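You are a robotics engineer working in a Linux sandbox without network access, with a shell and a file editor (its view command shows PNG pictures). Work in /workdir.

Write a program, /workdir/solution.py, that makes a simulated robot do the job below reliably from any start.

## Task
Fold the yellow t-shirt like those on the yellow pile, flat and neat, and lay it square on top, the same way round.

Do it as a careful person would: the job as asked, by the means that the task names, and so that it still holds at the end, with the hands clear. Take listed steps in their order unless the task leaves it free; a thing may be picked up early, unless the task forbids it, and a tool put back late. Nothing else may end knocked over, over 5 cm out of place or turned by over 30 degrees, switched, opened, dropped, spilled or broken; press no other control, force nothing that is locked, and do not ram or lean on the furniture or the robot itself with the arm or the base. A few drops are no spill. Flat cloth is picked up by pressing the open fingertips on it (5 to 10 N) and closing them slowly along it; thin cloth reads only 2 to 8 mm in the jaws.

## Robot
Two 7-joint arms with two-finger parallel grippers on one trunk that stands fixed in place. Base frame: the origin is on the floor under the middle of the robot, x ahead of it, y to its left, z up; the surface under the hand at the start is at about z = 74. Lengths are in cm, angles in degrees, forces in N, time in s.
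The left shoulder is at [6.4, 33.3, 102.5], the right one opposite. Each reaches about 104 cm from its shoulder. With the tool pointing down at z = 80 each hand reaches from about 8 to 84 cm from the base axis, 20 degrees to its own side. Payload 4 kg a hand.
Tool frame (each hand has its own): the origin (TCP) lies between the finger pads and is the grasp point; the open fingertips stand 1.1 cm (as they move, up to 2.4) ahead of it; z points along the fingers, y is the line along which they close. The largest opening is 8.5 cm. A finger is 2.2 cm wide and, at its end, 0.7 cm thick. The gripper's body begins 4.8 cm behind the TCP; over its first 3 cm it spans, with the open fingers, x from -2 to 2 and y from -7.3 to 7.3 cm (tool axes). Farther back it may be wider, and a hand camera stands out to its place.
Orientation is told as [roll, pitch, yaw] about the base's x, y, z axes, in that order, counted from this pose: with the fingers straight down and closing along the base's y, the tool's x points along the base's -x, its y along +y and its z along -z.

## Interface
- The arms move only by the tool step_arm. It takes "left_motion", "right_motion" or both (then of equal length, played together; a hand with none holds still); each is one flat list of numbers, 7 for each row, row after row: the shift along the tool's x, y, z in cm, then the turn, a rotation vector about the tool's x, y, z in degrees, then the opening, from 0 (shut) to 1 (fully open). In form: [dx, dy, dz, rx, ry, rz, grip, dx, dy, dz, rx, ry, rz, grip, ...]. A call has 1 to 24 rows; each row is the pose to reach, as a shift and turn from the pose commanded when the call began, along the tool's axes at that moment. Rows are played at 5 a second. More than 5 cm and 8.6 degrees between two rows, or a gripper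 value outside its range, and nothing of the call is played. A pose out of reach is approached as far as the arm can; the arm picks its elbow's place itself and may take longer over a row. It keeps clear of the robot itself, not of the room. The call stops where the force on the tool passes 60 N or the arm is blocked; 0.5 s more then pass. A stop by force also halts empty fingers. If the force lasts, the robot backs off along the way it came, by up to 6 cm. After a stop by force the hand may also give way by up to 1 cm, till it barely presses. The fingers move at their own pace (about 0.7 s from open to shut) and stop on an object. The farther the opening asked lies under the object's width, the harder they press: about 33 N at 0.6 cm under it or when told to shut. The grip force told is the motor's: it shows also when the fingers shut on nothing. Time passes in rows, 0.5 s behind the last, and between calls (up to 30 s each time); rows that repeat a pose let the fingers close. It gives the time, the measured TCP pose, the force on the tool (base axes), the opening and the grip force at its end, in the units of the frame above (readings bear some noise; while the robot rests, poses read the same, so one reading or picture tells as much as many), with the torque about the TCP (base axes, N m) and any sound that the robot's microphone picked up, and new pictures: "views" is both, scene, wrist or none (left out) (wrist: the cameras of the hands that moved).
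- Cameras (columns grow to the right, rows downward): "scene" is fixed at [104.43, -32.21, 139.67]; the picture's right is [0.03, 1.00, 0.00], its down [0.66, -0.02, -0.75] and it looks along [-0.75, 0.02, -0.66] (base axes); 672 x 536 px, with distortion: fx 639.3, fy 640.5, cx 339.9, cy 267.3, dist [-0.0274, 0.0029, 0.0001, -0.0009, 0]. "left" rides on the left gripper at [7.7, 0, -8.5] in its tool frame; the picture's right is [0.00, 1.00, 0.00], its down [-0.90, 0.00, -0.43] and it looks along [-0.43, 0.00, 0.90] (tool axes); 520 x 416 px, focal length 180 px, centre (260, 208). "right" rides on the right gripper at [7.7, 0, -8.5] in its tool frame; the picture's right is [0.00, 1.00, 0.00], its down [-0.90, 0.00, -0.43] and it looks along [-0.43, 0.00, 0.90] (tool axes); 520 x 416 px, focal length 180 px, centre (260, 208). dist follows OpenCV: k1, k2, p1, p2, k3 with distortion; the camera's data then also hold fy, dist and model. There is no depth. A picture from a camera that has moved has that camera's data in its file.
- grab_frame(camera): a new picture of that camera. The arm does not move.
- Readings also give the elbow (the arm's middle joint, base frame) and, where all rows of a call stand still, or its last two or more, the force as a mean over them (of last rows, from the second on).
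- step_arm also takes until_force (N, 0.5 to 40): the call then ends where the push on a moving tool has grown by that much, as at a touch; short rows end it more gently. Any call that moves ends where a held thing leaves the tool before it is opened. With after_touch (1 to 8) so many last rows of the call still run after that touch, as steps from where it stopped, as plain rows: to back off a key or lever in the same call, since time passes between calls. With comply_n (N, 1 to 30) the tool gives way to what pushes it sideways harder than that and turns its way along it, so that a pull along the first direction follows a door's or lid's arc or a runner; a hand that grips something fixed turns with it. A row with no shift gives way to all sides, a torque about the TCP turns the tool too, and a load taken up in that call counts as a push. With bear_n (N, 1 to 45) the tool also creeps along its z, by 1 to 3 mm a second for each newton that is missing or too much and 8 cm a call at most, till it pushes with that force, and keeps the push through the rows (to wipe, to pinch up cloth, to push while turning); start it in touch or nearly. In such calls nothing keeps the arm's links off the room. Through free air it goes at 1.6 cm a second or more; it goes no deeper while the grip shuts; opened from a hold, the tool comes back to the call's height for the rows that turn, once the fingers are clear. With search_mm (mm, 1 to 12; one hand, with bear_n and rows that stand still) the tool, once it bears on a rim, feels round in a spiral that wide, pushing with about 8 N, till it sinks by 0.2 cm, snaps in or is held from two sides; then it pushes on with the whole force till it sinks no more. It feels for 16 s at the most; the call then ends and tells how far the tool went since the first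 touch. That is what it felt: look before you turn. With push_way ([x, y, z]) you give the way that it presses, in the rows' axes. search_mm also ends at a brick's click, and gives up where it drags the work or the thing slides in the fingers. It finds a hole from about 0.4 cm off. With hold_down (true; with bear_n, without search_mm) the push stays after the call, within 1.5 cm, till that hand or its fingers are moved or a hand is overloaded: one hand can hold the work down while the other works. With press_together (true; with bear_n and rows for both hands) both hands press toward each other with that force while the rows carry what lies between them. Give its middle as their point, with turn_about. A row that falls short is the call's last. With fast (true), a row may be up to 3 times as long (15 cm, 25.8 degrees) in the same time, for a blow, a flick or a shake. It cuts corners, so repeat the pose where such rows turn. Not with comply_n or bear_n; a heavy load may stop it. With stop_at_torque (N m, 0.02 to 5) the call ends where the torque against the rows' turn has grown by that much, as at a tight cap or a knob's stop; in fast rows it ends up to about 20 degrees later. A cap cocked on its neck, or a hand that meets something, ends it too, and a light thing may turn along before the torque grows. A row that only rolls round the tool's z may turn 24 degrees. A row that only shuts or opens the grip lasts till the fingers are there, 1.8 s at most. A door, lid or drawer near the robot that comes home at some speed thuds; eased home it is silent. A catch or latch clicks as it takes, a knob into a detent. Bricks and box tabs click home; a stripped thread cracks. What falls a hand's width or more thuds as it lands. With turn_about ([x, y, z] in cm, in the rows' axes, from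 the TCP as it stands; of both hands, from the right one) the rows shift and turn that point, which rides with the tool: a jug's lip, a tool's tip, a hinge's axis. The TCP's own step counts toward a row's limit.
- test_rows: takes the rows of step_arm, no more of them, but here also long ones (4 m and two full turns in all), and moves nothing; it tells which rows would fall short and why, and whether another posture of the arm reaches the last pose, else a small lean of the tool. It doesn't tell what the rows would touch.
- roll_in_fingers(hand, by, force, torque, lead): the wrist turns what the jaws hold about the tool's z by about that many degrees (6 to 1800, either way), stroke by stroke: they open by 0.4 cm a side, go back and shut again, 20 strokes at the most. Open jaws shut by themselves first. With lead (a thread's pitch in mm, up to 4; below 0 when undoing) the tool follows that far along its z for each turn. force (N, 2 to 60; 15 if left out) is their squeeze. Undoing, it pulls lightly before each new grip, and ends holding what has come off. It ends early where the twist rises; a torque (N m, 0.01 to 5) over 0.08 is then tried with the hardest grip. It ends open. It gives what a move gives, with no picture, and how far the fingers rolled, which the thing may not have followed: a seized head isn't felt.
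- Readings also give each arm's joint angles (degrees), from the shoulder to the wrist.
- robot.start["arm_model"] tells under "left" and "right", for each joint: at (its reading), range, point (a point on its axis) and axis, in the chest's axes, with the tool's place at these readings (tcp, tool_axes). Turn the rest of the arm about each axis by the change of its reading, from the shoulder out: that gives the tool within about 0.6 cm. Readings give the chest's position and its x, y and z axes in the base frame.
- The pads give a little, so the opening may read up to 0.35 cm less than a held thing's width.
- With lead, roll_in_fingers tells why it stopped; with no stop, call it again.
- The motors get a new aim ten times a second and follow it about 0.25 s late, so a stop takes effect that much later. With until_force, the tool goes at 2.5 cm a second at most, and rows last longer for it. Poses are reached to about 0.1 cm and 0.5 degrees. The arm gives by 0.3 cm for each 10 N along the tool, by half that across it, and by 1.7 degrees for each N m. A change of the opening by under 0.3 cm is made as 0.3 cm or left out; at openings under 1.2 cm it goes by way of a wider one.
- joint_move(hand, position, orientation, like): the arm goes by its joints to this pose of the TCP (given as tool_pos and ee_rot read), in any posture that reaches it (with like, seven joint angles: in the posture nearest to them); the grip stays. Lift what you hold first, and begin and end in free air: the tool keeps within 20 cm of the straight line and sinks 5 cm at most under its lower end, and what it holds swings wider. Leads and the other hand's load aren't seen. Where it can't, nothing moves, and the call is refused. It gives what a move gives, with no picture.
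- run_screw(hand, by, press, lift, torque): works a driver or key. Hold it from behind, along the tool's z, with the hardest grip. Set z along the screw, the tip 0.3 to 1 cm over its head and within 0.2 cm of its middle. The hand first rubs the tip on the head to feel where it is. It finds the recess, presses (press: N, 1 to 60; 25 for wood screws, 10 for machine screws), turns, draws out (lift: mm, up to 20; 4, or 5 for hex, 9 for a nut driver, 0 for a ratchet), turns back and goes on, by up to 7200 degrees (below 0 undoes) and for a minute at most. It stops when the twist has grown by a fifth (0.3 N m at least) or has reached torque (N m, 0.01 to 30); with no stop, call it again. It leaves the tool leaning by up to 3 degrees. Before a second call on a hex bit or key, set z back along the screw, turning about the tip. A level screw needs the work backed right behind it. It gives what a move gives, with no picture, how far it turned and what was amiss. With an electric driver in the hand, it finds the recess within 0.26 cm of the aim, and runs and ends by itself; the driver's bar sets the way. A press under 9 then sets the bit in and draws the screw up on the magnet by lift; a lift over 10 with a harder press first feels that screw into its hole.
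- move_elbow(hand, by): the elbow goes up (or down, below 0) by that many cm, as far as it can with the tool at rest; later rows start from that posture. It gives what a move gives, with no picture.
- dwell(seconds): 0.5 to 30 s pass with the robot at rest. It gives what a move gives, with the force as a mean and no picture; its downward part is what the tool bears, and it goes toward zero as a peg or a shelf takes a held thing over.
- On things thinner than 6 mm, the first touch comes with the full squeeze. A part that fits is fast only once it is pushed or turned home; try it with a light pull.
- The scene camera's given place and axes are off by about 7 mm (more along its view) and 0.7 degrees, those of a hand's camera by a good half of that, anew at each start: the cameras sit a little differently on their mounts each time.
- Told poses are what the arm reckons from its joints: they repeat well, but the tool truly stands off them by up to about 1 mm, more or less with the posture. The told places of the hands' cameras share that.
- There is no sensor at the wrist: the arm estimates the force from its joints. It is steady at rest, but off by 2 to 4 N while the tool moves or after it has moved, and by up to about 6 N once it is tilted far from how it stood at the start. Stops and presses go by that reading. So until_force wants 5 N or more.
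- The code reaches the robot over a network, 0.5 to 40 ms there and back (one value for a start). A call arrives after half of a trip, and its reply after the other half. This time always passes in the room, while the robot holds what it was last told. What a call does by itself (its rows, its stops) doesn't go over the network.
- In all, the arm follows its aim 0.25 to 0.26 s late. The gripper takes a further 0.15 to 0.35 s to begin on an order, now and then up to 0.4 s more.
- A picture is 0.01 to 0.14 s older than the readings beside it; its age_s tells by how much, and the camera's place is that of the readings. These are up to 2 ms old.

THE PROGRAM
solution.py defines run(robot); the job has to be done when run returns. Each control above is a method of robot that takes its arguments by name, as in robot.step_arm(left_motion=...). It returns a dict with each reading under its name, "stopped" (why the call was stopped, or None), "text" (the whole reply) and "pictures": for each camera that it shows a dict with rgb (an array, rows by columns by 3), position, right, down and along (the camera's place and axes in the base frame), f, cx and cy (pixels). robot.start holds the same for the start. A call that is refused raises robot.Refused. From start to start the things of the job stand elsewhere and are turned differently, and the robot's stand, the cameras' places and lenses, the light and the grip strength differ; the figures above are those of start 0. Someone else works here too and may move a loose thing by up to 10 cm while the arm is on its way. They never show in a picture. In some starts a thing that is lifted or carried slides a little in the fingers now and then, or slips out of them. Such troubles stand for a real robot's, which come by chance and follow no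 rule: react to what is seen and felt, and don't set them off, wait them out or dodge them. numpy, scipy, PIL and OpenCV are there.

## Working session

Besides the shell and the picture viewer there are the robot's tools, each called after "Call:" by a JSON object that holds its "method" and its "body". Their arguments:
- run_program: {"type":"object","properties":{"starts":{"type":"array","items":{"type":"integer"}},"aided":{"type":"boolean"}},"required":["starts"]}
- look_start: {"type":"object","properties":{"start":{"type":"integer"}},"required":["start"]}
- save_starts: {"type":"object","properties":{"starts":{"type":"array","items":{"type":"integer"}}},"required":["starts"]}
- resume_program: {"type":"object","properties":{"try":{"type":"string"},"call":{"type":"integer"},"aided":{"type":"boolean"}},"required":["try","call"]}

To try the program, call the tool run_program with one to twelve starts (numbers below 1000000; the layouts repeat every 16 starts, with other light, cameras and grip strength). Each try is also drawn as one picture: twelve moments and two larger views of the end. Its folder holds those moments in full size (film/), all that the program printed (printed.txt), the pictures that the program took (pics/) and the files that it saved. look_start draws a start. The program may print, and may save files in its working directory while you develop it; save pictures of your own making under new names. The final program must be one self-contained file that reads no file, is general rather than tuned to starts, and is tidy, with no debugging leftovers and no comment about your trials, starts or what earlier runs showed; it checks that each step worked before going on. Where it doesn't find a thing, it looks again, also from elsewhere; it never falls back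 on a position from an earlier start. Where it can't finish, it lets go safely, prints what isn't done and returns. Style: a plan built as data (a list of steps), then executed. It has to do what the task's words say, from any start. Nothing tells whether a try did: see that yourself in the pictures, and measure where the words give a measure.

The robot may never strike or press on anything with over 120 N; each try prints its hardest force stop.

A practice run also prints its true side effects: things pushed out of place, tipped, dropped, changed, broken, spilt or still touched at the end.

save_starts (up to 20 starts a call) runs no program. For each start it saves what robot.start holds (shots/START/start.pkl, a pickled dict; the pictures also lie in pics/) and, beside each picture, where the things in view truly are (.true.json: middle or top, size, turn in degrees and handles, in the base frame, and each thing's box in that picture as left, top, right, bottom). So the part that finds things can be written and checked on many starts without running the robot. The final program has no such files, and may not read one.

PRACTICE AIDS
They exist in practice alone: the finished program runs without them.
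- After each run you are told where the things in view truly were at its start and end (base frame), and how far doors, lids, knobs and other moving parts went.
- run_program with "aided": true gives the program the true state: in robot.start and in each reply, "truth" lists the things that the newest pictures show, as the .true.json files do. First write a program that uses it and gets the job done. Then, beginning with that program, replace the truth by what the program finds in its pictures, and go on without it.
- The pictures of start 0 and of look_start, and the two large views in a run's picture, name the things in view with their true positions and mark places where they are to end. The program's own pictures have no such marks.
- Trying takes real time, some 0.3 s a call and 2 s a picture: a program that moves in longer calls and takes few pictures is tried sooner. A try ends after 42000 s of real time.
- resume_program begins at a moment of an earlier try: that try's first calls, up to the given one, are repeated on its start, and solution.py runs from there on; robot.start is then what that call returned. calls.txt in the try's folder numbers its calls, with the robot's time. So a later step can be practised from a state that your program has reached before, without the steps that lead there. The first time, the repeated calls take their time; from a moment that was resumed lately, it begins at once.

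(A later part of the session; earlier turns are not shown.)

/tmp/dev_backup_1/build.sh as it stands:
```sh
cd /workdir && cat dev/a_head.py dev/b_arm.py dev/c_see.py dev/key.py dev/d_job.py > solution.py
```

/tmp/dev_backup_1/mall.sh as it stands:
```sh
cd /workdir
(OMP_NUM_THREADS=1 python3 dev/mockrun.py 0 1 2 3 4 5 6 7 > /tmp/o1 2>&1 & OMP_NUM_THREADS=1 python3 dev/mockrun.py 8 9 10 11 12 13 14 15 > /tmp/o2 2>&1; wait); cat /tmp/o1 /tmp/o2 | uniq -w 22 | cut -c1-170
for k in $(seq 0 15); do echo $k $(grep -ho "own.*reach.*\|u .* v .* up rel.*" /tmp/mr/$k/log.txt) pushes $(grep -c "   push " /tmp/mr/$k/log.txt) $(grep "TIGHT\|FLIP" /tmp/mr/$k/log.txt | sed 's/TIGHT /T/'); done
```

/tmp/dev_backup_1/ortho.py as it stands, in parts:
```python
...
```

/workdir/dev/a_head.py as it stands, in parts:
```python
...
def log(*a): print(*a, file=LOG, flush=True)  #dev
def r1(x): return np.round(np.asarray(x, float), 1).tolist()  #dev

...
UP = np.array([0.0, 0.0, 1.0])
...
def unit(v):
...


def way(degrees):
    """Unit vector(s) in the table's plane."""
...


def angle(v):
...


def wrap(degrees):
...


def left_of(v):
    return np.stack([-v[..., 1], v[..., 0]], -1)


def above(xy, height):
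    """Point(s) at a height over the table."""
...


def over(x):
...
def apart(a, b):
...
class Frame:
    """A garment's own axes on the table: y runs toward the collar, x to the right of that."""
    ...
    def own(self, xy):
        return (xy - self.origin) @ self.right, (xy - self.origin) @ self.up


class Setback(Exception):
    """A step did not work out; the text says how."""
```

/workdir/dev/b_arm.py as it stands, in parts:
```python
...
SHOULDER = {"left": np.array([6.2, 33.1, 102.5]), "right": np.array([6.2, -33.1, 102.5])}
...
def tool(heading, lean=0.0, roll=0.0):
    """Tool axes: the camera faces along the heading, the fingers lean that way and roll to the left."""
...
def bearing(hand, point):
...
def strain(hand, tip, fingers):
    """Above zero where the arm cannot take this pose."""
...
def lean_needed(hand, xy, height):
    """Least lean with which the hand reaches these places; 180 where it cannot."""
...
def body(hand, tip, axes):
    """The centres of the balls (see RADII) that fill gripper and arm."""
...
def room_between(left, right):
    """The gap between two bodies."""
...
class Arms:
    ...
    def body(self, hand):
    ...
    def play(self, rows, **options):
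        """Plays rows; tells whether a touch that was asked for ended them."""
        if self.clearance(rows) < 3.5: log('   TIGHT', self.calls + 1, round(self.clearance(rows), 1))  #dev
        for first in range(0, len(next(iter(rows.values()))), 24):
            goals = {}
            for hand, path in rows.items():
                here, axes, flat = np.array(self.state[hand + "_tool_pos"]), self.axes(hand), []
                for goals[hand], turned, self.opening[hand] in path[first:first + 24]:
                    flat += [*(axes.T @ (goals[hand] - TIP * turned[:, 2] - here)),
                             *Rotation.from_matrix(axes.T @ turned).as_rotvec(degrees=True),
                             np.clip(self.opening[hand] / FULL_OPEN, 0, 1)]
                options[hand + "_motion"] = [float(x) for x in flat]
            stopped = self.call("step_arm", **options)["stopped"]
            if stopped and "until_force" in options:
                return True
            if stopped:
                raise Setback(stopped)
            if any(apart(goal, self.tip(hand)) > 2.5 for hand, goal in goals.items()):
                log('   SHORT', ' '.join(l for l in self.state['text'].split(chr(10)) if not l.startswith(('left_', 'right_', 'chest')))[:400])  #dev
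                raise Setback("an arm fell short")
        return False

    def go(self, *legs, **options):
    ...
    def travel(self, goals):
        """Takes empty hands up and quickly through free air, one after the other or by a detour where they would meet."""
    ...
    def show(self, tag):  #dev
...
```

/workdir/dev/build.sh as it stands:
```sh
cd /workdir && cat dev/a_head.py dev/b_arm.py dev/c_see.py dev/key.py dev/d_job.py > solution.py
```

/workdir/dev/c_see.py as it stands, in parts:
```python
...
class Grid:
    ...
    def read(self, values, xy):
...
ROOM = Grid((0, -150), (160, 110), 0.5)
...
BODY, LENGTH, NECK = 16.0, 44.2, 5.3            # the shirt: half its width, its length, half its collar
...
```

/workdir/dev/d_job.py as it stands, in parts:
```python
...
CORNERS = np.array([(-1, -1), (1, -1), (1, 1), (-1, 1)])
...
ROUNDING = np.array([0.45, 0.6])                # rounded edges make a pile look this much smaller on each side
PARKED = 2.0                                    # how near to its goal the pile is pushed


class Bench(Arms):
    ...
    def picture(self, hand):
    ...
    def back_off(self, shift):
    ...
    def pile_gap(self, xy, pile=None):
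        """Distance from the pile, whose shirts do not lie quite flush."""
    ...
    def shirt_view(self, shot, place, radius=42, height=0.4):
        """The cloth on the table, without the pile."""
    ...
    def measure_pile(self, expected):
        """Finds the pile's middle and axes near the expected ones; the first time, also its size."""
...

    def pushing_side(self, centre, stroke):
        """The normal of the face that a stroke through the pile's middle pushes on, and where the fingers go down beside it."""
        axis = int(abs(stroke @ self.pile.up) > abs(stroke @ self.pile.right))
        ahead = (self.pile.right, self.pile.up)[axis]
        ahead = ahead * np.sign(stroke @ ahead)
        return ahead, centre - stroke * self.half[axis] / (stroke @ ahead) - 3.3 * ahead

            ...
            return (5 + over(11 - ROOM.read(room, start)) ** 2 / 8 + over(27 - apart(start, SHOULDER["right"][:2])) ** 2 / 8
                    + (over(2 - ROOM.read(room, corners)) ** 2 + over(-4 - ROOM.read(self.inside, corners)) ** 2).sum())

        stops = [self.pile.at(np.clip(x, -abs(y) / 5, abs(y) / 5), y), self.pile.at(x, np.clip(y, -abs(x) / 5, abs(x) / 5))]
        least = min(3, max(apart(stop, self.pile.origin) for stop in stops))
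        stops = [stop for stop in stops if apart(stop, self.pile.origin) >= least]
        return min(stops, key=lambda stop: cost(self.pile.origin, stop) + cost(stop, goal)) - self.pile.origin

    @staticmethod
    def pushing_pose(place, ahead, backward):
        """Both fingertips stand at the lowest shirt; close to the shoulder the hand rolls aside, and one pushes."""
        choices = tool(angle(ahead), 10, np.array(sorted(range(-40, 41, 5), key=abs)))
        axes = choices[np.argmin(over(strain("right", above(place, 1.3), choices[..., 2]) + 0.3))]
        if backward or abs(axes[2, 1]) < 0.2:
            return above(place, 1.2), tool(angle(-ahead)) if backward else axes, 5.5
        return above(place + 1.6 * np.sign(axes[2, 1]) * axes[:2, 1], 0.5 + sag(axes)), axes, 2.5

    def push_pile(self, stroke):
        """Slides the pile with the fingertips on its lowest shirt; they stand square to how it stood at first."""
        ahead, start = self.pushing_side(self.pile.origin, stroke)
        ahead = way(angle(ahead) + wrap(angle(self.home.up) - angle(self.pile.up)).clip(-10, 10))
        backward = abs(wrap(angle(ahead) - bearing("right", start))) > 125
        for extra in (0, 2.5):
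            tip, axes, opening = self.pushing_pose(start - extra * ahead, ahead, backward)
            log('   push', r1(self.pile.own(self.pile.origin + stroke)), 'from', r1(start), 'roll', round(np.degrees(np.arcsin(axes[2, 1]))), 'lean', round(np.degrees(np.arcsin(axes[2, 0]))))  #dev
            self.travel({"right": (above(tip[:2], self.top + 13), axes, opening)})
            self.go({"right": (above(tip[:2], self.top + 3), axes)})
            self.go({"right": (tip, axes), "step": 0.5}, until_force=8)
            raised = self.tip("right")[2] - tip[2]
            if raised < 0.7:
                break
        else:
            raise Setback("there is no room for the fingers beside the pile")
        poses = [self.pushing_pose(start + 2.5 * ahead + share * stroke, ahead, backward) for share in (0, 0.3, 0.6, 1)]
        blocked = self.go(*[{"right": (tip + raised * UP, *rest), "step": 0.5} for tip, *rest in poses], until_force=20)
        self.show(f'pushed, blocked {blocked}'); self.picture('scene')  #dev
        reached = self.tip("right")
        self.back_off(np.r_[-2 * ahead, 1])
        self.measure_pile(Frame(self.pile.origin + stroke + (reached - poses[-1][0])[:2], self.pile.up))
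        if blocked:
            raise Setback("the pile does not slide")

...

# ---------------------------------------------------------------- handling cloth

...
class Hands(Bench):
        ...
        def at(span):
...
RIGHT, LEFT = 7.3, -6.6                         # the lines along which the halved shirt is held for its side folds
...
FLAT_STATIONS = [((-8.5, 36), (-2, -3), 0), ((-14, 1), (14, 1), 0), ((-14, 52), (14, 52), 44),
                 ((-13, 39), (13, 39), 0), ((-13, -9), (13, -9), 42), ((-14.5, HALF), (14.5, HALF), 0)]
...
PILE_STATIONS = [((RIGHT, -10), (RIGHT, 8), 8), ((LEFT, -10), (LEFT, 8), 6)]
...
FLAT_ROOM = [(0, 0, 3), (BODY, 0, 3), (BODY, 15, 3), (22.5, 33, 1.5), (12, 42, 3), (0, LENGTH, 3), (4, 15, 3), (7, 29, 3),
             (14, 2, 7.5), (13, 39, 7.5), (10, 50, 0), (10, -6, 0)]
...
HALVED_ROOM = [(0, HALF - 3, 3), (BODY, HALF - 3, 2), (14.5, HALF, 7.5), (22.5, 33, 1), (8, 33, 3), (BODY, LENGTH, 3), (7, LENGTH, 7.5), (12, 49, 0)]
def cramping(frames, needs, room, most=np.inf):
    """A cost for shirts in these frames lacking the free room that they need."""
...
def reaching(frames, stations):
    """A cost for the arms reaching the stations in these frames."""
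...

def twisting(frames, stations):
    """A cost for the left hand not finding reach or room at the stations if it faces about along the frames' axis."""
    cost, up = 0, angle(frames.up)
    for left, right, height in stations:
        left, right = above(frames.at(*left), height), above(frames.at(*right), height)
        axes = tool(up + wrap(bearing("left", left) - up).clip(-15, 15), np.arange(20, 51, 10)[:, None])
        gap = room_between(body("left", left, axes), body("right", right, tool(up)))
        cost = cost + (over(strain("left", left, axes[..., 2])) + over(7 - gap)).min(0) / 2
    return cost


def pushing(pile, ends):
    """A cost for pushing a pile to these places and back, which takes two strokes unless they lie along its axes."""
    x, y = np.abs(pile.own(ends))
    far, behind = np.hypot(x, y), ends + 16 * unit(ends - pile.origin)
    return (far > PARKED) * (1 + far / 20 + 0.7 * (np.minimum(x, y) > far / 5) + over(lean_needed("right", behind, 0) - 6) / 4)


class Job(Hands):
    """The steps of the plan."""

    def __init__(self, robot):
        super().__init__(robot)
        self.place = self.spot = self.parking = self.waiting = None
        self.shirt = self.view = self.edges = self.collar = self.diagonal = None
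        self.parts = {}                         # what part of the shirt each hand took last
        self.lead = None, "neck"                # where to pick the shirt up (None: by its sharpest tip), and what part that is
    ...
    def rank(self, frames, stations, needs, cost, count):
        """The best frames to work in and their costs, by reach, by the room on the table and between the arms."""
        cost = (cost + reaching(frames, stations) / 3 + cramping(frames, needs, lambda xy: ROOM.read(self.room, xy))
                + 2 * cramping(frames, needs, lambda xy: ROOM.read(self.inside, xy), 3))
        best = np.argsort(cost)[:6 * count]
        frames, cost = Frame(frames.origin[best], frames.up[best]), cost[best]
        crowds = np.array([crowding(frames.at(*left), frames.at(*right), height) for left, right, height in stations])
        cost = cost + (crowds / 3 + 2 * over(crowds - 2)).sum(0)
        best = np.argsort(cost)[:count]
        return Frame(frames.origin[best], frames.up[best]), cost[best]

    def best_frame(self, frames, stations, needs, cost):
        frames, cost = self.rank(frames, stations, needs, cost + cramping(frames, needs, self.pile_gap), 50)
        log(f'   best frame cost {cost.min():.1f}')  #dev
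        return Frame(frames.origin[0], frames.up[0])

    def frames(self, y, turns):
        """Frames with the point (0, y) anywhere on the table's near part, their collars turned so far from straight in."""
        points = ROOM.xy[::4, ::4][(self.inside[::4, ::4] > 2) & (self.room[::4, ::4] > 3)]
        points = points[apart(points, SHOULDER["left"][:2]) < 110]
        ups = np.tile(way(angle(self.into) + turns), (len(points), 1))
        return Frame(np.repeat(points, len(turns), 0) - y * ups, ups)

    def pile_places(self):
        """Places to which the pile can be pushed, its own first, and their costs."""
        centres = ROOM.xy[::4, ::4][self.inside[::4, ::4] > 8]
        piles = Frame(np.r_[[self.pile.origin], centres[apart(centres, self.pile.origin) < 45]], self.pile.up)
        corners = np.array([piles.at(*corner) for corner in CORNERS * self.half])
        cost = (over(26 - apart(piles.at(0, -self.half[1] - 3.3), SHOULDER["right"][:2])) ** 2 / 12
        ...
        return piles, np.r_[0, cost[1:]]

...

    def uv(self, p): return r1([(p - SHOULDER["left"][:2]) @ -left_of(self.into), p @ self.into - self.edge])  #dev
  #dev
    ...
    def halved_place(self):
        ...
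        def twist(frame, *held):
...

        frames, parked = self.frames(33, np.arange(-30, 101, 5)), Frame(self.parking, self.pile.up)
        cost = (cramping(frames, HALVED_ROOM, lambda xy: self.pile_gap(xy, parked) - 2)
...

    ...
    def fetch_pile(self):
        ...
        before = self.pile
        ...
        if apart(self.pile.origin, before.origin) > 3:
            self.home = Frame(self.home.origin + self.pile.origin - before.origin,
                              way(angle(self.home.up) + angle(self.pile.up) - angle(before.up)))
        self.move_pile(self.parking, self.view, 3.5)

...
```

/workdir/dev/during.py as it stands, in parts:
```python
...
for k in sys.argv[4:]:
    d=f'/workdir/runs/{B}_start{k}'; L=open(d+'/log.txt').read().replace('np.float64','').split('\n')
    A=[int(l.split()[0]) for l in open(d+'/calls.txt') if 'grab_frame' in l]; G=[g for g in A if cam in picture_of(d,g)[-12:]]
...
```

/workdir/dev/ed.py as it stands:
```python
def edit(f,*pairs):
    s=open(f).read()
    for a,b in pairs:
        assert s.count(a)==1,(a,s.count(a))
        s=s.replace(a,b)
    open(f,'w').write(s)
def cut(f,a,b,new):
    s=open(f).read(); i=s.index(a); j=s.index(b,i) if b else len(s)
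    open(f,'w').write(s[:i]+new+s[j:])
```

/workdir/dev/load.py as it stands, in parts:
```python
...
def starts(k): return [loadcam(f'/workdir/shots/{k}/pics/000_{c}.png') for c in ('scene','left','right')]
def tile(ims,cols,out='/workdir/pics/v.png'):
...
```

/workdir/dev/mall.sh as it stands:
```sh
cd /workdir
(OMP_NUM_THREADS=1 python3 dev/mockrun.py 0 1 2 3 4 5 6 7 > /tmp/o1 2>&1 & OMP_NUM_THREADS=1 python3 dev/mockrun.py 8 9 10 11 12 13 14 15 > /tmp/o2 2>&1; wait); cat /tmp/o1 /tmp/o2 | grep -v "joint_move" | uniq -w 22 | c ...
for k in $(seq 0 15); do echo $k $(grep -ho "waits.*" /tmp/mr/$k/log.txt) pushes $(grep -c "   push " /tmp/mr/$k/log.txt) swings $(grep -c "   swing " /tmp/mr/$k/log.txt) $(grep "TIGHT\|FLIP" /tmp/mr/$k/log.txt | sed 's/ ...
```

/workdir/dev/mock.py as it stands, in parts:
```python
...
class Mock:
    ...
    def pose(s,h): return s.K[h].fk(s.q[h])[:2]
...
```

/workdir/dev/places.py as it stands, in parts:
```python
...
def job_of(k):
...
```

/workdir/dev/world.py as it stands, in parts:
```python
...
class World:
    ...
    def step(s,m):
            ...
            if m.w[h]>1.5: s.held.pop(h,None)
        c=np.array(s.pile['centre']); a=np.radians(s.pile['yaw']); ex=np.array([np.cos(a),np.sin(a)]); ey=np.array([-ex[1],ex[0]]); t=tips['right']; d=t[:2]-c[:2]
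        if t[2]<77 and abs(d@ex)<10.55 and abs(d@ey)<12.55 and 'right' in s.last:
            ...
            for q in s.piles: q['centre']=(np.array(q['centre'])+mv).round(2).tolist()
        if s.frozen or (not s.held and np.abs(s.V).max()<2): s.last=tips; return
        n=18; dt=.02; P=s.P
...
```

```bash
cd /workdir; cat > /tmp/e2.py <<'E'
exec(open('dev/ed.py').read())
cut('dev/world.py',"        c=np.array(s.pile['centre']); a=np.radians(s.pile['yaw']); ex=np.array([np.cos(a),np.sin(a)]); ey=np.array([-ex[1],ex[0]]); t=tips['right']","        if s.frozen or (not",
'''        p,R=m.pose('right'); fg=np.array([tips['right']+k*R[:,1]*(m.w['right']/2+.35) for k in(-1,1)]); old=getattr(s,'fg',fg); s.fg=fg
        if fg[:,2].min()<76.5 and old[:,2].min()<76.5 and not s.held:
            c0=np.array(s.pile['centre'][:2]); c=c0.copy(); a0=a=np.radians(s.pile['yaw']); rot=lambda a:np.array([[np.cos(a),-np.sin(a)],[np.sin(a),np.cos(a)]])
            for k in range(10):
                f0,f1=(old+(fg-old)*j/10 for j in(k,k+1)); q0=(f0[:,:2]-c)@rot(a)
                for it in range(12):
                    for i in(0,1):
                        q=(f1[i,:2]-c)@rot(a); pen=np.array([10.45,12.45])-np.abs(q)
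                        if pen.min()<=0 or f1[i,2]>76.5: continue
                        j=pen.argmin(); n=np.zeros(2); n[j]=-np.sign(q[j]); tt=np.array([-n[1],n[0]]); J=n*pen[j]*.4+tt*np.clip((q-q0[i])@tt*.2,-.5*pen[j]*.4,.5*pen[j]*.4)
                        c=c+rot(a)@J; a+=(q[0]*J[1]-q[1]*J[0])/64
            if np.abs(c-c0).max()>1e-4:
                on=s.P[:,2]>80; s.P[on,:2]=c+(s.P[on,:2]-c0)@rot(a-a0).T
                for q in s.piles: q['centre']=[*(c+rot(a-a0)@(np.array(q['centre'][:2])-c0)).round(3).tolist(),q['centre'][2]]; q['yaw']=round(float(q['yaw']+np.degrees(a-a0)),2)
''')
edit('dev/a_head.py',
('''        return (xy - self.origin) @ self.right, (xy - self.origin) @ self.up
''','''        return tuple(((xy - self.origin) * axis).sum(-1) for axis in (self.right, self.up))

    def __getitem__(self, index):
        """One or some of a set of frames."""
        return Frame(self.origin[index], self.up[index])
'''),
('''def left_of(v):''','''def turned(v, degrees):
    return way(angle(v) + degrees)


def turn_between(first, second):
    return wrap(angle(second) - angle(first))


def left_of(v):'''))
f='dev/d_job.py'
cut(f,"    def pushing_side(self, centre, stroke):","    @staticmethod",'''    def pushing_points(self, start, end, shares):
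        """Where the pushed face is touched, and its inward normal, at shares of the arc that takes the pile from one frame to another."""
        stroke, turn = end.origin - start.origin, turn_between(start.up, end.up)
        sides = np.array([start.right, start.up, -start.right, -start.up])
        side = np.argmax(turned(sides, turn / 2) @ stroke)
        ahead, course = turned(sides[side], turn * shares), turned(stroke, turn * (shares - 0.5))
        middle = start.origin + np.outer(shares, stroke) - np.outer(np.radians(turn) * shares * (1 - shares) / 2, left_of(stroke))
        lever = np.radians(turn) * (self.half @ self.half) / 3 / np.linalg.norm(stroke)
        return middle - course * self.half[side % 2] / (course[0] @ ahead[0]) - lever * left_of(ahead), ahead

    def first_stroke(self, goal, room):
        """Where the first push is to end: it runs along one of the pile's axes, aslant and curved only as far as
        friction allows. Of two pushes, the roomier order is taken."""
        def cost(start, end):
            if apart(start.origin, end.origin) < PARKED:
                return 0
            (touch,), (ahead,) = self.pushing_points(start, end, np.zeros(1))
            fingers, corners = touch - 3.3 * ahead, end.at(*(CORNERS * self.half).T)
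            return (5 + over(11 - ROOM.read(room, fingers)) ** 2 / 8 + over(27 - apart(fingers, SHOULDER["right"][:2])) ** 2 / 8
                    + (over(2 - ROOM.read(room, corners)) ** 2 + over(-4 - ROOM.read(self.inside, corners)) ** 2).sum())

        pile, turn = self.pile, turn_between(self.pile.up, goal.up)
        midway = Frame(pile.origin, turned(pile.up, turn / 2))
        x, y = midway.own(goal.origin)
        strokes = np.array([(np.clip(x, -abs(y) / 5, abs(y) / 5), y), (x, np.clip(y, -abs(x) / 5, abs(x) / 5))])
        stops = [Frame(midway.at(*stroke), turned(pile.up, np.clip(turn, -CURVING * far, CURVING * far)))
                 for stroke, far in zip(strokes, apart(strokes, 0)) if far >= min(3, apart(strokes, 0).max())]
        return min(stops, key=lambda stop: cost(pile, stop) + cost(stop, goal) + abs(turn_between(stop.up, goal.up)) / 10)

''')
cut(f,"    def push_pile(self, stroke):","# ---------------------------------------------------------------- handling cloth",'''    def push_pile(self, end):
        """Slides the pile with the fingertips on its lowest shirt."""
        touches, aheads = self.pushing_points(self.pile, end, np.linspace(0, 1, 5))
        backward = np.abs(wrap(angle(aheads) - bearing("right", touches))).max() > 125
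        for gap in (3.3, 5.8):
            tip, axes, opening = self.pushing_pose(touches[0] - gap * aheads[0], aheads[0], backward)
            log('   push', r1(self.pile.own(end.origin)), 'turn', round(turn_between(self.pile.up, end.up)), 'from', r1(tip), 'roll', round(np.degrees(np.arcsin(axes[2, 1]))), 'lean', round(np.degrees(np.arcsin(axes[2, 0]))))  #dev
            self.travel({"right": (above(tip[:2], self.top + 13), axes, opening)})
            self.go({"right": (above(tip[:2], self.top + 3), axes)})
            self.go({"right": (tip, axes), "step": 0.5}, until_force=8)
            raised = self.tip("right")[2] - tip[2]
            if raised < 0.7:
                break
        else:
            raise Setback("there is no room for the fingers beside the pile")
        poses = [self.pushing_pose(touch - 0.8 * ahead, ahead, backward) for touch, ahead in zip(touches, aheads)]
        blocked = self.go(*[{"right": (tip + raised * UP, *rest), "step": 0.5} for tip, *rest in poses], until_force=20)
        self.show(f'pushed, blocked {blocked}'); self.picture('scene')  #dev
        reached = self.tip("right")
        self.back_off(np.r_[-2 * aheads[-1], 1])
        self.measure_pile(Frame(end.origin + (reached - poses[-1][0])[:2], self.pile.up if blocked else end.up))
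        if blocked:
            raise Setback("the pile does not slide")

    def move_pile(self, goal, shirt=None, near=PARKED):
        """Slides the pile into a frame, keeping clear of the shirt in a view."""
        room = self.room if shirt is None else np.minimum(self.room, 4 - shirt.grid.read(shirt.depth, ROOM.xy))
        for _ in range(6):
            if apart(self.pile.origin, goal.origin) < near:
                return
            self.push_pile(self.first_stroke(goal, room))
        raise Setback("the pile does not go where it is pushed")

    def return_pile(self):
        """Slides the pile back to where it stood; if it is left turned, out and back once more."""
        self.move_pile(self.home, near=3)
        turn = turn_between(self.pile.up, self.home.up)
        if abs(turn) > 18:
            self.push_pile(Frame(self.pile.at(-8, 0), turned(self.pile.up, turn.clip(-8 * CURVING, 8 * CURVING))))
            self.move_pile(self.home, near=3)
        if abs(turn_between(self.pile.up, self.home.up)) > 25:
            raise Setback("the pile stands turned against how it stood")


''')
edit(f,('''PARKED = 2.0                                    # how near to its goal the pile is pushed
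''','''PARKED = 2.0                                    # how near to its goal the pile is pushed
CURVING = 1.4                                   # the most degrees that it is turned in a centimetre's push
'''))
cut(f,"def twisting(frames, stations):","class Job(Hands):",'''def twisting(frames, stations):
    """A cost for the left hand having to face away from the frames' axis to find reach and room at the stations."""
    cost, up, twists = 0, angle(frames.up), np.arange(0, 61, 15)[:, None, None]
    for left, right, height in stations:
        left, right = above(frames.at(*left), height), above(frames.at(*right), height)
        axes = tool(up + wrap(bearing("left", left) - up).clip(-twists, twists), np.arange(20, 51, 10)[:, None])
        gap = room_between(body("left", left, axes), body("right", right, tool(up)))
        cost = cost + ((twists / 30) ** 2 + over(strain("left", left, axes[..., 2]) + 0.5) + over(7 - gap) / 2).min((0, 1))
    return cost


def pushing(starts, ends):
    """A cost for pushing a pile between these frames, which takes two strokes unless it goes along one of its axes."""
    x, y = np.abs(Frame(starts.origin, unit(starts.up + ends.up)).own(ends.origin))
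    far, turn = np.hypot(x, y), np.abs(turn_between(starts.up, ends.up))
    behind = ends.origin + 16 * unit(ends.origin - starts.origin)
    return turn / 50 + over(turn - CURVING * np.maximum(x, y)) + (far > PARKED) * (
        1 + far / 20 + 0.7 * (np.minimum(x, y) > far / 5) + over(lean_needed("right", behind, 0) - 6) / 4)


''')
edit(f,('''        frames, cost = Frame(frames.origin[best], frames.up[best]), cost[best]
''','''        frames, cost = frames[best], cost[best]
'''),('''        return Frame(frames.origin[best], frames.up[best]), cost[best]
''','''        return frames[best], cost[best]
'''),('''        return Frame(frames.origin[0], frames.up[0])
''','''        return frames[0]
'''),
('''        ups = np.tile(way(angle(self.into) + turns), (len(points), 1))''','''        ups = np.tile(turned(self.into, turns), (len(points), 1))'''),
('''frames, parked = self.frames(33, np.arange(-30, 101, 5)), Frame(self.parking, self.pile.up)''','''frames, parked = self.frames(33, np.arange(-30, 101, 5)), self.parking'''),
('''            self.home = Frame(self.home.origin + self.pile.origin - before.origin,
                              way(angle(self.home.up) + angle(self.pile.up) - angle(before.up)))
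''','''            self.home = Frame(self.home.origin + self.pile.origin - before.origin,
                              turned(self.home.up, turn_between(before.up, self.pile.up)))
'''))
cut(f,"    def pile_places(self):","    def uv(self, p)",'''    def pile_places(self, turns):
        """Frames into which the pile can be pushed, its own first, and their costs."""
        centres = ROOM.xy[::4, ::4][self.inside[::4, ::4] > 8]
        centres = np.r_[[self.pile.origin], centres[apart(centres, self.pile.origin) < 45]]
        piles = Frame(np.tile(centres, (len(turns), 1)), turned(self.pile.up, np.repeat(turns, len(centres))))
        corners = np.array([piles.at(*corner) for corner in CORNERS * self.half])
        cost = (over(26 - apart(piles.at(0, -self.half[1] - 3.3), SHOULDER["right"][:2])) ** 2 / 12
                + over(14 - ROOM.read(self.inside, piles.origin)) ** 2 / 6 + (over(3 - ROOM.read(self.room, corners)) ** 2).sum(0))
        return piles, np.r_[0, cost[1:]]

    def choose_places(self):
        """Chooses where the pile takes the shirt, where the shirt is spread, and where the pile waits meanwhile."""
        self.view = self.shirt_view(self.shots[-1], self.pile.origin + 25 * left_of(self.into), 60, 1.5)
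        self.place = self.view.centre
        parkings, cost = self.pile_places([0, -12, -24])
        beside = Frame(parkings.origin + 35 * left_of(self.into) - 28 * self.into, self.into)
        cost += (reaching(parkings, PILE_STATIONS) + twisting(parkings, PILE_STATIONS) + pushing(self.pile, parkings) / 2
                 + cramping(beside, HALVED_ROOM, lambda xy: ROOM.read(self.room, xy)) / 4
                 + over(lean_needed("right", beside.at(RIGHT, 36), 0).clip(0, 60) - 8) / 5)
        waitings, waiting_cost = self.pile_places([0])
        onward = cost + pushing(waitings[:, None], parkings) / 2
        trip = pushing(self.pile, waitings)
        spots, spot_cost = self.rank(self.frames(LENGTH / 2, np.arange(0, 151, 5)), FLAT_STATIONS, FLAT_ROOM, 0, 600)
        cost = (spot_cost[:, None] + waiting_cost + trip + onward.min(1)
                + cramping(spots, FLAT_ROOM, lambda xy: self.pile_gap(xy[:, None], waitings))
                + over(2 - self.pile_gap(self.view.rim[::6, None], waitings).min(0)) ** 2 / 2 * (trip > 0))
        spot, waiting = np.unravel_index(np.argmin(cost), cost.shape)
        self.spot, self.waiting, self.parking = spots[spot], waitings[waiting], parkings[np.argmin(onward[waiting])]
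        log(f'   PLACES spot {self.uv(self.spot.at(0, 22))} up {wrap(angle(self.spot.up) - angle(self.into)):.0f} cost {spot_cost[spot]:.1f} {cost.min():.1f}; pile {self.uv(self.pile.origin)} up {wrap(angle(self.pile.up) - angle(self.into)):.0f} waits {self.uv(self.waiting.origin)} parks {self.uv(self.parking.origin)} own {r1(self.pile.own(self.parking.origin))} turn {turn_between(self.pile.up, self.parking.up):.0f}')  #dev

''')
E
python3 /tmp/e2.py; bash dev/build.sh; grep -n "turned" dev/b_arm.py; sed -i 's/for goals\[hand\], turned, self.opening/for goals[hand], aim, self.opening/; s/TIP \* turned\[:, 2\]/TIP * aim[:, 2]/; s/axes.T @ turned)/axes.T @ aim)/' dev/b_arm.py; bash dev/build.sh; cat > dev/pl16.py <<'E'
import sys,time; sys.path.insert(0,'/workdir/dev'); from places import *
for k in map(int,sys.argv[1:]):
    ns,job=job_of(k); ns['log']=lambda *a: print(k,*a); t=time.time(); job.choose_places(); print('    ',round(time.time()-t,1),'s')
E
(OMP_NUM_THREADS=1 python3 dev/pl16.py 0 1 2 3 4 5 6 7 > /tmp/o1 2>&1 & OMP_NUM_THREADS=1 python3 dev/pl16.py 8 9 10 11 12 13 14 15 > /tmp/o2 2>&1; wait); cat /tmp/o1 /tmp/o2 | paste - - | cut -c1-200
```

```text
283:                for goals[hand], turned, self.opening[hand] in path[first:first + 24]:
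284:                    flat += [*(axes.T @ (goals[hand] - TIP * turned[:, 2] - here)),
285:                             *Rotation.from_matrix(axes.T @ turned).as_rotvec(degrees=True),
311:        """Raises again an elbow that has drifted aside, and turns back a wrist that has turned over."""
Traceback (most recent call last):	  File "/workdir/dev/pl16.py", line 3, in <module>
  File "/workdir/dev/places.py", line 13, in job_of	    pickle.dump({a:((v.origin,v.up,'F') if isinstance(v,F) else v) for a,v in vars(job).items() if a not in('robot','view','state')},open(f,'wb'))
    ~~~~~~~~~~~^^^^^^^^^^^^^^^^^^^^^^^^^^^^^^^^^^^^^^^^^^^^^^^^^^^^^^^^^^^^^^^^^^^^^^^^^^^^^^^^^^^^^^^^^^^^^^^^^^^^^^^^^^^^^^^^^^^^^^^^^^^^^^^^^^^	_pickle.PicklingError: Can't pickle <class 'sol.Balan
Traceback (most recent call last):	  File "/workdir/dev/pl16.py", line 3, in <module>
  File "/workdir/dev/places.py", line 13, in job_of	    pickle.dump({a:((v.origin,v.up,'F') if isinstance(v,F) else v) for a,v in vars(job).items() if a not in('robot','view','state')},open(f,'wb'))
    ~~~~~~~~~~~^^^^^^^^^^^^^^^^^^^^^^^^^^^^^^^^^^^^^^^^^^^^^^^^^^^^^^^^^^^^^^^^^^^^^^^^^^^^^^^^^^^^^^^^^^^^^^^^^^^^^^^^^^^^^^^^^^^^^^^^^^^^^^^^^^^	_pickle.PicklingError: Can't pickle <class 'sol.Balan
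```

```bash
cd /workdir; sed -i "s/not in('robot','view','state')/not in('robot','view','state','balance')/" dev/places.py; rm -rf /tmp/pl; (OMP_NUM_THREADS=1 python3 dev/pl16.py 0 1 2 3 4 5 6 7 > /tmp/o1 2>&1 & OMP_NUM_THREADS=1 python3 dev/pl16.py 8 9 10 11 12 13 14 15 > /tmp/o2 2>&1; wait); cat /tmp/o1 /tmp/o2 | paste - - | cut -c1-200
```

```text
0    PLACES spot [-0.4, 23.0] up 80 cost 1.3 2.6; pile [36.9, 19.7] up -18 waits [36.9, 19.7] parks [37.7, 18.8] own [1.1, -0.6] turn 0	     2.8 s
1    PLACES spot [6.1, 22.7] up 80 cost 1.1 4.2; pile [49.5, 30.4] up -10 waits [49.9, 29.5] parks [39.8, 14.0] own [-6.6, -17.9] turn -24	     2.5 s
2    PLACES spot [7.5, 26.0] up 85 cost 1.4 3.8; pile [47.4, 26.8] up -34 waits [47.0, 25.6] parks [41.3, 14.4] own [1.8, -13.7] turn 0	     2.6 s
3    PLACES spot [3.2, 22.7] up 85 cost 1.3 4.3; pile [43.3, 34.9] up -6 waits [42.8, 33.7] parks [34.2, 14.0] own [-6.7, -21.8] turn -24	     3.0 s
4    PLACES spot [5.8, 22.8] up 80 cost 1.7 6.0; pile [51.9, 34.6] up 8 waits [50.9, 34.5] parks [31.3, 14.6] own [-23.1, -17.1] turn -24	     2.6 s
5    PLACES spot [7.2, 24.6] up 85 cost 1.7 7.8; pile [46.0, 23.6] up 27 waits [46.8, 22.1] parks [31.3, 14.9] own [-17.1, -1.0] turn -24	     2.8 s
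6    PLACES spot [-3.0, 24.7] up 90 cost 1.8 5.2; pile [35.5, 28.9] up 10 waits [36.6, 29.6] parks [29.3, 14.2] own [-8.7, -13.4] turn -12	     3.3 s
7    PLACES spot [3.3, 23.2] up 85 cost 1.8 5.4; pile [49.1, 23.5] up -18 waits [48.4, 22.9] parks [32.8, 13.1] own [-12.4, -14.8] turn 0	     2.4 s
8    PLACES spot [33.7, 24.8] up 0 cost 12.9 18.2; pile [55.4, 19.6] up -1 waits [65.7, 20.6] parks [63.6, 12.6] own [8.3, -6.7] turn -12	     2.7 s
9    PLACES spot [7.5, 22.8] up 85 cost 1.4 6.0; pile [59.2, 33.6] up 1 waits [58.4, 33.7] parks [32.8, 14.1] own [-26.6, -19.2] turn -24	     2.6 s
10    PLACES spot [54.6, 25.6] up 70 cost 2.8 7.9; pile [81.2, 17.9] up -15 waits [90.6, 14.0] parks [60.6, 15.7] own [-19.4, -7.3] turn 0	     2.0 s
11    PLACES spot [3.1, 22.3] up 80 cost 0.9 3.2; pile [45.2, 29.3] up -29 waits [45.3, 28.3] parks [34.1, 14.1] own [-2.5, -18.7] turn 0	     2.4 s
12    PLACES spot [4.7, 22.8] up 85 cost 1.6 4.9; pile [43.9, 30.5] up -6 waits [43.9, 30.5] parks [35.6, 14.0] own [-6.5, -17.2] turn -24	     2.5 s
13    PLACES spot [3.8, 22.3] up 80 cost 0.9 4.5; pile [44.8, 33.8] up 4 waits [43.3, 33.7] parks [37.7, 13.9] own [-8.5, -19.4] turn -24	     3.5 s
14    PLACES spot [6.7, 24.5] up 85 cost 2.0 8.0; pile [60.4, 22.6] up 28 waits [58.9, 23.0] parks [33.4, 17.4] own [-26.3, 8.0] turn -24	     2.3 s
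15    PLACES spot [4.6, 22.0] up 80 cost 1.0 5.4; pile [19.8, 34.3] up -32 waits [41.3, 16.1] parks [41.3, 16.1] own [27.8, -4.2] turn 0	     3.8 s
```

```bash
cd /workdir; python3 - <<'E'
exec(open('dev/ed.py').read())
edit('dev/d_job.py',('''    behind = ends.origin + 16 * unit(ends.origin - starts.origin)
    return turn / 50 +''','''    behind = starts.origin - 15 * unit(ends.origin - starts.origin)
    return turn / 18 +'''),('pushing(self.pile, parkings) / 2','pushing(parkings, self.pile) / 2'),
('over(lean_needed("right", behind, 0) - 6) / 4)','over(lean_needed("right", behind, 0) - 6) / 2)'))
E
bash dev/build.sh; (OMP_NUM_THREADS=1 python3 dev/pl16.py 0 1 2 3 4 5 6 7 > /tmp/o1 2>&1 & OMP_NUM_THREADS=1 python3 dev/pl16.py 8 9 10 11 12 13 14 15 > /tmp/o2 2>&1; wait); cat /tmp/o1 /tmp/o2 | paste - - | cut -c1-200;  timeout 500 bash dev/mall.sh | grep -v "^The shirt lies"; for k in $(seq 0 15); do echo $k $(grep -h "TWIST\|HALVED at" /tmp/mr/$k/log.txt); done
```

```text
0    PLACES spot [-0.4, 23.0] up 80 cost 1.3 2.6; pile [36.9, 19.7] up -18 waits [36.9, 19.7] parks [37.7, 18.8] own [1.1, -0.6] turn 0	     2.7 s
1    PLACES spot [6.1, 22.7] up 80 cost 1.1 4.4; pile [49.5, 30.4] up -10 waits [48.5, 30.9] parks [27.1, 15.5] own [-19.4, -18.6] turn 0	     2.3 s
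2    PLACES spot [7.5, 26.0] up 85 cost 1.4 3.8; pile [47.4, 26.8] up -34 waits [47.0, 25.6] parks [41.3, 14.4] own [1.8, -13.7] turn 0	     2.3 s
3    PLACES spot [3.2, 22.7] up 85 cost 1.3 4.8; pile [43.3, 34.9] up -6 waits [42.8, 33.7] parks [34.2, 14.0] own [-6.7, -21.8] turn -12	     2.7 s
4    PLACES spot [5.8, 22.8] up 80 cost 1.7 6.5; pile [51.9, 34.6] up 8 waits [50.9, 34.5] parks [29.9, 13.1] own [-24.7, -18.4] turn -12	     3.4 s
5    PLACES spot [7.2, 24.6] up 85 cost 1.7 8.7; pile [46.0, 23.6] up 27 waits [46.8, 22.1] parks [31.3, 14.9] own [-17.1, -1.0] turn -24	     2.8 s
6    PLACES spot [-3.0, 24.7] up 90 cost 1.8 5.6; pile [35.5, 28.9] up 10 waits [36.6, 29.6] parks [29.3, 14.2] own [-8.7, -13.4] turn -12	     2.8 s
7    PLACES spot [3.3, 23.2] up 85 cost 1.8 5.4; pile [49.1, 23.5] up -18 waits [48.4, 22.9] parks [32.8, 13.1] own [-12.4, -14.8] turn 0	     2.3 s
8    PLACES spot [33.7, 24.8] up 0 cost 12.9 18.3; pile [55.4, 19.6] up -1 waits [65.7, 18.6] parks [57.6, 12.7] own [2.3, -6.8] turn 0	     2.2 s
9    PLACES spot [7.5, 22.8] up 85 cost 1.4 6.5; pile [59.2, 33.6] up 1 waits [58.4, 33.7] parks [32.8, 14.1] own [-26.6, -19.2] turn -12	     2.3 s
10    PLACES spot [54.6, 25.6] up 70 cost 2.8 7.9; pile [81.2, 17.9] up -15 waits [90.6, 14.0] parks [60.6, 15.7] own [-19.4, -7.3] turn 0	     2.1 s
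11    PLACES spot [3.1, 22.3] up 80 cost 0.9 3.2; pile [45.2, 29.3] up -29 waits [45.3, 28.3] parks [34.1, 14.1] own [-2.5, -18.7] turn 0	     2.3 s
12    PLACES spot [4.7, 22.8] up 85 cost 1.6 5.5; pile [43.9, 30.5] up -6 waits [43.9, 30.5] parks [30.0, 14.1] own [-12.2, -17.7] turn 0	     3.0 s
13    PLACES spot [3.8, 22.3] up 80 cost 0.9 4.7; pile [44.8, 33.8] up 4 waits [43.3, 33.7] parks [25.0, 15.3] own [-21.1, -17.1] turn 0	     2.4 s
14    PLACES spot [6.7, 24.5] up 85 cost 2.0 8.8; pile [60.4, 22.6] up 28 waits [58.9, 23.0] parks [33.4, 17.4] own [-26.3, 8.0] turn -24	     2.1 s
15    PLACES spot [-3.8, 25.0] up 95 cost 2.0 6.3; pile [19.8, 34.3] up -32 waits [34.3, 28.9] parks [22.9, 14.8] own [12.8, -14.9] turn 0	     2.7 s
0 time 184 calls 150 short 0 gap 19 {}
1 time 261 calls 186 short 0 gap 18 {}
2 time 248 calls 184 short 0 gap 16 {}
3 time 253 calls 186 short 0 gap 17 {}
4 time 292 calls 202 short 0 gap 17 {}
5 time 253 calls 182 short 0 gap 18 {}
6 time 275 calls 198 short 0 gap 18 {}
7 time 259 calls 186 short 0 gap 18 {}
8 time 286 calls 198 short 0 gap 13 {}
9 time 301 calls 205 short 0 gap 18 {}
10 time 277 calls 188 short 0 gap 16 {}
11 time 228 calls 171 short 0 gap 18 {}
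12 time 279 calls 199 short 0 gap 17 {}
13 time 268 calls 187 short 0 gap 16 {}
14 time 262 calls 184 short 0 gap 18 {}
15 time 276 calls 199 short 0 gap 17 {}
0 waits [36.9, 19.7] parks [37.7, 18.8] own [1.1, -0.6] turn 0 pushes 0 swings 0
1 waits [48.5, 30.9] parks [27.1, 15.5] own [-19.4, -18.6] turn 0 pushes 4 swings 0
2 waits [47.0, 25.6] parks [41.3, 14.4] own [1.8, -13.7] turn 0 pushes 2 swings 2
3 waits [42.8, 33.7] parks [34.2, 14.0] own [-6.7, -21.8] turn -12 pushes 2 swings 2
4 waits [50.9, 34.5] parks [29.9, 13.1] own [-24.7, -18.4] turn -12 pushes 4 swings 1
5 waits [46.8, 22.1] parks [31.3, 14.9] own [-17.1, -1.0] turn -24 pushes 2 swings 1
6 waits [36.6, 29.6] parks [29.3, 14.2] own [-8.7, -13.4] turn -12 pushes 4 swings 1
7 waits [48.4, 22.9] parks [32.8, 13.1] own [-12.4, -14.8] turn 0 pushes 4 swings 0
8 waits [65.7, 18.6] parks [57.6, 12.7] own [2.3, -6.8] turn 0 pushes 4 swings 2 T46 3.5 T52 3.2 T154 2.5
9 waits [58.4, 33.7] parks [32.8, 14.1] own [-26.6, -19.2] turn -12 pushes 4 swings 2
10 waits [90.6, 14.0] parks [60.6, 15.7] own [-19.4, -7.3] turn 0 pushes 4 swings 2
11 waits [45.3, 28.3] parks [34.1, 14.1] own [-2.5, -18.7] turn 0 pushes 2 swings 2
12 waits [43.9, 30.5] parks [30.0, 14.1] own [-12.2, -17.7] turn 0 pushes 4 swings 0
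13 waits [43.3, 33.7] parks [25.0, 15.3] own [-21.1, -17.1] turn 0 pushes 4 swings 1
14 waits [58.9, 23.0] parks [33.4, 17.4] own [-26.3, 8.0] turn -24 pushes 2 swings 1
15 waits [34.3, 28.9] parks [22.9, 14.8] own [12.8, -14.9] turn 0 pushes 4 swings 0
0 HALVED at [-0.5, 20.2] up 20 TWIST halved [0, 0] lean [40, 10] TWIST left [0, 0] lean [30, -2]
1 HALVED at [-8.2, 17.2] up 5 TWIST halved [-14, 0] lean [30, 0] TWIST left [0, 0] lean [30, -2]
2 HALVED at [3.1, 21.8] up 25 TWIST halved [-3, 0] lean [40, 10] TWIST left [0, 0] lean [30, -2]
3 HALVED at [-2.5, 20.0] up 15 TWIST halved [0, 0] lean [30, 0] TWIST left [0, 0] lean [30, -2]
4 HALVED at [-7.0, 21.3] up 35 TWIST halved [-27, 0] lean [40, 16] TWIST left [0, 0] lean [30, -2]
5 HALVED at [-4.2, 21.7] up 30 TWIST halved [-40, 0] lean [40, 12] TWIST left [-22, 0] lean [30, -12]
6 HALVED at [-6.0, 19.0] up 10 TWIST halved [-14, 0] lean [30, 2] TWIST left [0, 0] lean [30, -2]
7 HALVED at [-3.9, 21.9] up 35 TWIST halved [-19, 0] lean [50, 18] TWIST left [0, 0] lean [30, -2]
8 HALVED at [25.7, 20.9] up -30 TWIST halved [-22, 13] lean [40, 14] TWIST left [0, 0] lean [40, 10]
9 HALVED at [-2.5, 21.5] up 30 TWIST halved [-25, 0] lean [40, 12] TWIST left [0, 0] lean [24, -12]
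10 HALVED at [26.5, 19.4] up -25 TWIST halved [-8, 8] lean [40, 10] TWIST left [0, 0] lean [40, 10]
11 HALVED at [-5.5, 19.4] up 15 TWIST halved [-8, 0] lean [30, 0] TWIST left [0, 0] lean [30, -2]
12 HALVED at [-5.3, 21.5] up 35 TWIST halved [-28, 0] lean [42, 16] TWIST left [0, 0] lean [30, -2]
13 HALVED at [-9.0, 18.1] up 10 TWIST halved [1, 0] lean [30, 2] TWIST left [0, 0] lean [30, -2]
14 HALVED at [-1.9, 21.6] up 35 TWIST halved [-40, 0] lean [44, 14] TWIST left [-23, 0] lean [30, -2]
15 HALVED at [-12.4, 22.2] up 35 TWIST halved [-14, 12] lean [40, 20] TWIST left [0, 0] lean [30, -2]
```

```bash
cd /workdir; for k in 3 5 8 10 14 15; do echo "--- $k"; grep "   push \|t=.* pile \[\|TIGHT\|== lay the shirt on\|== fold the left\|== pat\|== take" /tmp/mr/$k/log.txt | sed 's/np.float64//g' | python3 -c "
import sys,re
for l in sys.stdin:
    m=re.search(r't=(\S+) pile (\[.*?\]) (\S+) expected (\[.*?\]).*truth (.*)',l)
    if m:
        t=eval(m[5]); print('     est',m[2],m[3],'exp',m[4],'true',[([round(v,1) for v in q[0][:2]],round(q[1])) for q in t][:1])
    else: print(l.rstrip())
"; done; sed -n '/== lay the shirt on the pile/,/== check the first/p' /tmp/mr/8/log.txt
```

```text
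--- 3
     est [50.6, -71.2] -50.8 exp [50.6, -71.3] true [([50.3, -70.9], -51)]
     est [50.6, -71.2] -50.9 exp [50.6, -71.2] true [([50.3, -70.9], -51)]
   push [-6.7, -21.8] turn -12 from [57.7, -84.8, 75.2] roll 0 lean 0
     est [41.1, -50.7] -63.0 exp [42.0, -50.0] true [([41.2, -50.6], -63)]
== take the halved shirt t=171.7 call 116
== lay the shirt on the pile with its right side under t=178.7 call 124
== fold the left side under t=189.5 call 137
== pat the shirt flat t=201.6 call 152
     est [41.1, -50.4] -62.4 exp [41.1, -50.7] true [([41.2, -50.6], -63)]
     est [41.1, -50.4] -62.6 exp [41.1, -50.7] true [([41.2, -50.6], -63)]
   push [0.9, 22.5] turn 12 from [35.2, -36.8, 75.2] roll 0 lean 10
     est [51.0, -71.7] -51.8 exp [50.6, -71.2] true [([50.5, -71.0], -51)]
--- 5
     est [41.6, -68.5] -18.1 exp [41.3, -68.4] true [([41.3, -68.4], -18)]
     est [41.6, -68.5] -17.9 exp [41.6, -68.5] true [([41.3, -68.4], -18)]
   push [-16.8, 0.2] turn -24 from [37.7, -80.6, 75.2] roll 0 lean 0
     est [47.0, -52.4] -41.5 exp [47.0, -52.6] true [([46.9, -52.2], -41)]
== take the halved shirt t=176.9 call 116
== lay the shirt on the pile with its right side under t=184.4 call 124
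== fold the left side under t=195.2 call 137
== pat the shirt flat t=207.3 call 152
     est [47.1, -52.5] -41.3 exp [47.0, -52.4] true [([46.9, -52.2], -41)]
     est [47.1, -52.5] -41.0 exp [47.0, -52.4] true [([46.9, -52.2], -41)]
   push [15.7, 6.6] turn 23 from [52.7, -40.4, 75.2] roll 0 lean 10
     est [40.3, -68.2] -17.1 exp [41.6, -68.5] true [([40.1, -68.2], -18)]
--- 8
     est [70.9, -21.8] -0.9 exp [70.8, -22.0] true [([70.5, -21.8], -1)]
   push [10.2, -0.7] turn 0 from [71.7, -9.1, 75.2] roll -5 lean 10
     est [70.0, -32.2] -1.0 exp [70.0, -32.0] true [([69.6, -32.2], -1)]
   TIGHT 46 3.5
   TIGHT 52 3.2
     est [70.0, -32.2] -0.9 exp [70.0, -32.2] true [([69.6, -32.2], -1)]
   push [-1.2, -6.2] turn 0 from [85.1, -34.8, 75.2] roll 0 lean 0
     est [64.4, -31.1] -0.9 exp [63.9, -30.9] true [([64.0, -31.1], -1)]
   push [-7.1, -0.5] turn 0 from [64.9, -43.8, 75.2] roll 0 lean 10
     est [64.0, -23.8] -1.0 exp [64.0, -24.0] true [([63.7, -23.8], -1)]
== take the halved shirt t=206.3 call 131
== lay the shirt on the pile with its right side under t=214.2 call 139
== fold the left side under t=230.1 call 153
   TIGHT 154 2.5
== pat the shirt flat t=243.7 call 168
     est [64.2, -23.8] -1.0 exp [64.0, -23.8] true [([63.7, -23.8], -1)]
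     est [64.2, -23.8] -1.0 exp [64.0, -23.8] true [([63.7, -23.8], -1)]
   push [-1.4, 6.8] turn 0 from [48.9, -25.9, 75.2] roll 0 lean 10
     est [71.1, -22.8] -1.0 exp [70.9, -22.5] true [([70.7, -22.8], -1)]
--- 10
     est [68.0, -48.6] -15.0 exp [70.3, -48.6] true [([67.7, -48.5], -15)]
   push [10.1, -1.5] turn 0 from [72.6, -36.7, 75.2] roll 0 lean 10
     est [64.0, -58.2] -15.2 exp [64.0, -58.0] true [([63.6, -58.1], -15)]
     est [64.0, -58.2] -15.0 exp [64.0, -58.2] true [([63.6, -58.1], -15)]
   push [-29.7, -5.8] turn 0 from [62.4, -70.9, 75.2] roll 0 lean 10
     est [67.0, -28.1] -15.0 exp [66.0, -28.0] true [([66.7, -28.0], -15)]
== take the halved shirt t=176.8 call 112
== lay the shirt on the pile with its right side under t=184.9 call 120
== fold the left side under t=200.4 call 134
== pat the shirt flat t=213.5 call 149
     est [67.2, -28.1] -14.4 exp [67.0, -28.1] true [([66.7, -28.0], -15)]
     est [67.2, -28.1] -14.5 exp [67.0, -28.1] true [([66.7, -28.0], -15)]
   push [1.3, 6.3] turn 0 from [53.1, -21.9, 75.2] roll 0 lean 10
     est [73.0, -30.9] -14.6 exp [72.8, -30.9] true [([72.6, -30.8], -15)]
   push [18.4, -0.4] turn 0 from [76.4, -18.7, 75.2] roll -10 lean 10
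     est [68.0, -48.7] -14.0 exp [68.0, -48.6] true [([67.6, -48.7], -15)]
--- 14
     est [32.6, -78.7] -17.2 exp [33.3, -78.5] true [([32.3, -78.6], -17)]
     est [32.6, -78.7] -17.0 exp [32.6, -78.7] true [([32.3, -78.6], -17)]
   push [-26.2, 8.0] turn -24 from [27.0, -90.4, 75.2] roll 0 lean 0
     est [47.5, -55.4] -41.3 exp [48.0, -56.0] true [([47.3, -55.2], -41)]
== take the halved shirt t=181.3 call 117
== lay the shirt on the pile with its right side under t=189.0 call 125
== fold the left side under t=200.1 call 138
== pat the shirt flat t=212.5 call 153
     est [47.7, -55.5] -41.2 exp [47.5, -55.4] true [([47.3, -55.2], -41)]
     est [47.7, -55.5] -41.2 exp [47.5, -55.4] true [([47.3, -55.2], -41)]
   push [27.4, 4.2] turn 24 from [55.5, -45.3, 75.2] roll 0 lean 10
     est [32.5, -78.8] -16.9 exp [32.6, -78.7] true [([32.2, -78.7], -17)]
--- 15
     est [66.0, -53.4] -76.1 exp [66.0, -53.4] true [([65.9, -53.1], -76)]
   push [15.2, 3.0] turn 0 from [77.9, -48.6, 75.2] roll 0 lean 0
     est [51.8, -60.0] -76.2 exp [52.0, -60.0] true [([51.7, -59.7], -76)]
     est [51.8, -60.0] -75.6 exp [51.8, -60.0] true [([51.7, -59.7], -76)]
   push [-2.7, -17.9] turn -1 from [53.9, -75.1, 75.2] roll 0 lean 0
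     est [49.6, -42.5] -76.3 exp [50.0, -42.0] true [([49.7, -42.2], -76)]
== take the halved shirt t=187.6 call 124
== lay the shirt on the pile with its right side under t=195.2 call 132
== fold the left side under t=206.2 call 145
== pat the shirt flat t=218.9 call 160
     est [49.6, -42.3] -76.0 exp [49.6, -42.5] true [([49.7, -42.2], -76)]
     est [49.6, -42.3] -75.7 exp [49.6, -42.5] true [([49.7, -42.2], -76)]
   push [-2.9, 14.5] turn 0 from [43.8, -28.4, 75.2] roll 0 lean 10
     est [55.7, -56.2] -75.7 exp [55.9, -55.9] true [([55.5, -55.8], -76)]
   push [-10.7, -0.1] turn 0 from [43.4, -59.4, 75.2] roll 0 lean 10
     est [66.2, -53.3] -76.1 exp [66.0, -53.4] true [([66.1, -52.9], -76)]
== lay the shirt on the pile with its right side under t=214.2 call 139
   held at [[6.9, 23.1], [6.7, 40.3]] middle 32.4
[143] on pile t=217.7 
    l: [55.9, -3.2, 104.2] head -24 lean 40 roll 0 F[0, 0, 0] w0.46 q[55, 17, 16, 98, 13, 28, -26] 
    r: [73.0, -3.4, 104.2] head 11 lean 17 roll -15 F[0, 0, 0] w0.46 q[16, 47, -6, 37, -7, 76, -11]
[147] on pile t=221.6 
    l: [55.4, -30.1, 83.1] head -24 lean 50 roll -0 F[0, 0, 0] w0.46 q[83, 62, 40, 75, 4, 12, -54] 
    r: [72.6, -30.4, 82.4] head 11 lean 10 roll 0 F[0, 0, 0] w0.46 q[1, 51, -1, 65, -1, 54, 10]
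[147] laid, turn 28 t=221.6 
    l: [55.4, -30.1, 83.1] head -24 lean 50 roll -0 F[0, 0, 0] w0.46 q[83, 62, 40, 75, 4, 12, -54] 
    r: [72.6, -30.4, 82.4] head 11 lean 10 roll 0 F[0, 0, 0] w0.46 q[1, 51, -1, 65, -1, 54, 10]
== check the first side fold t=223.5 call 149
```

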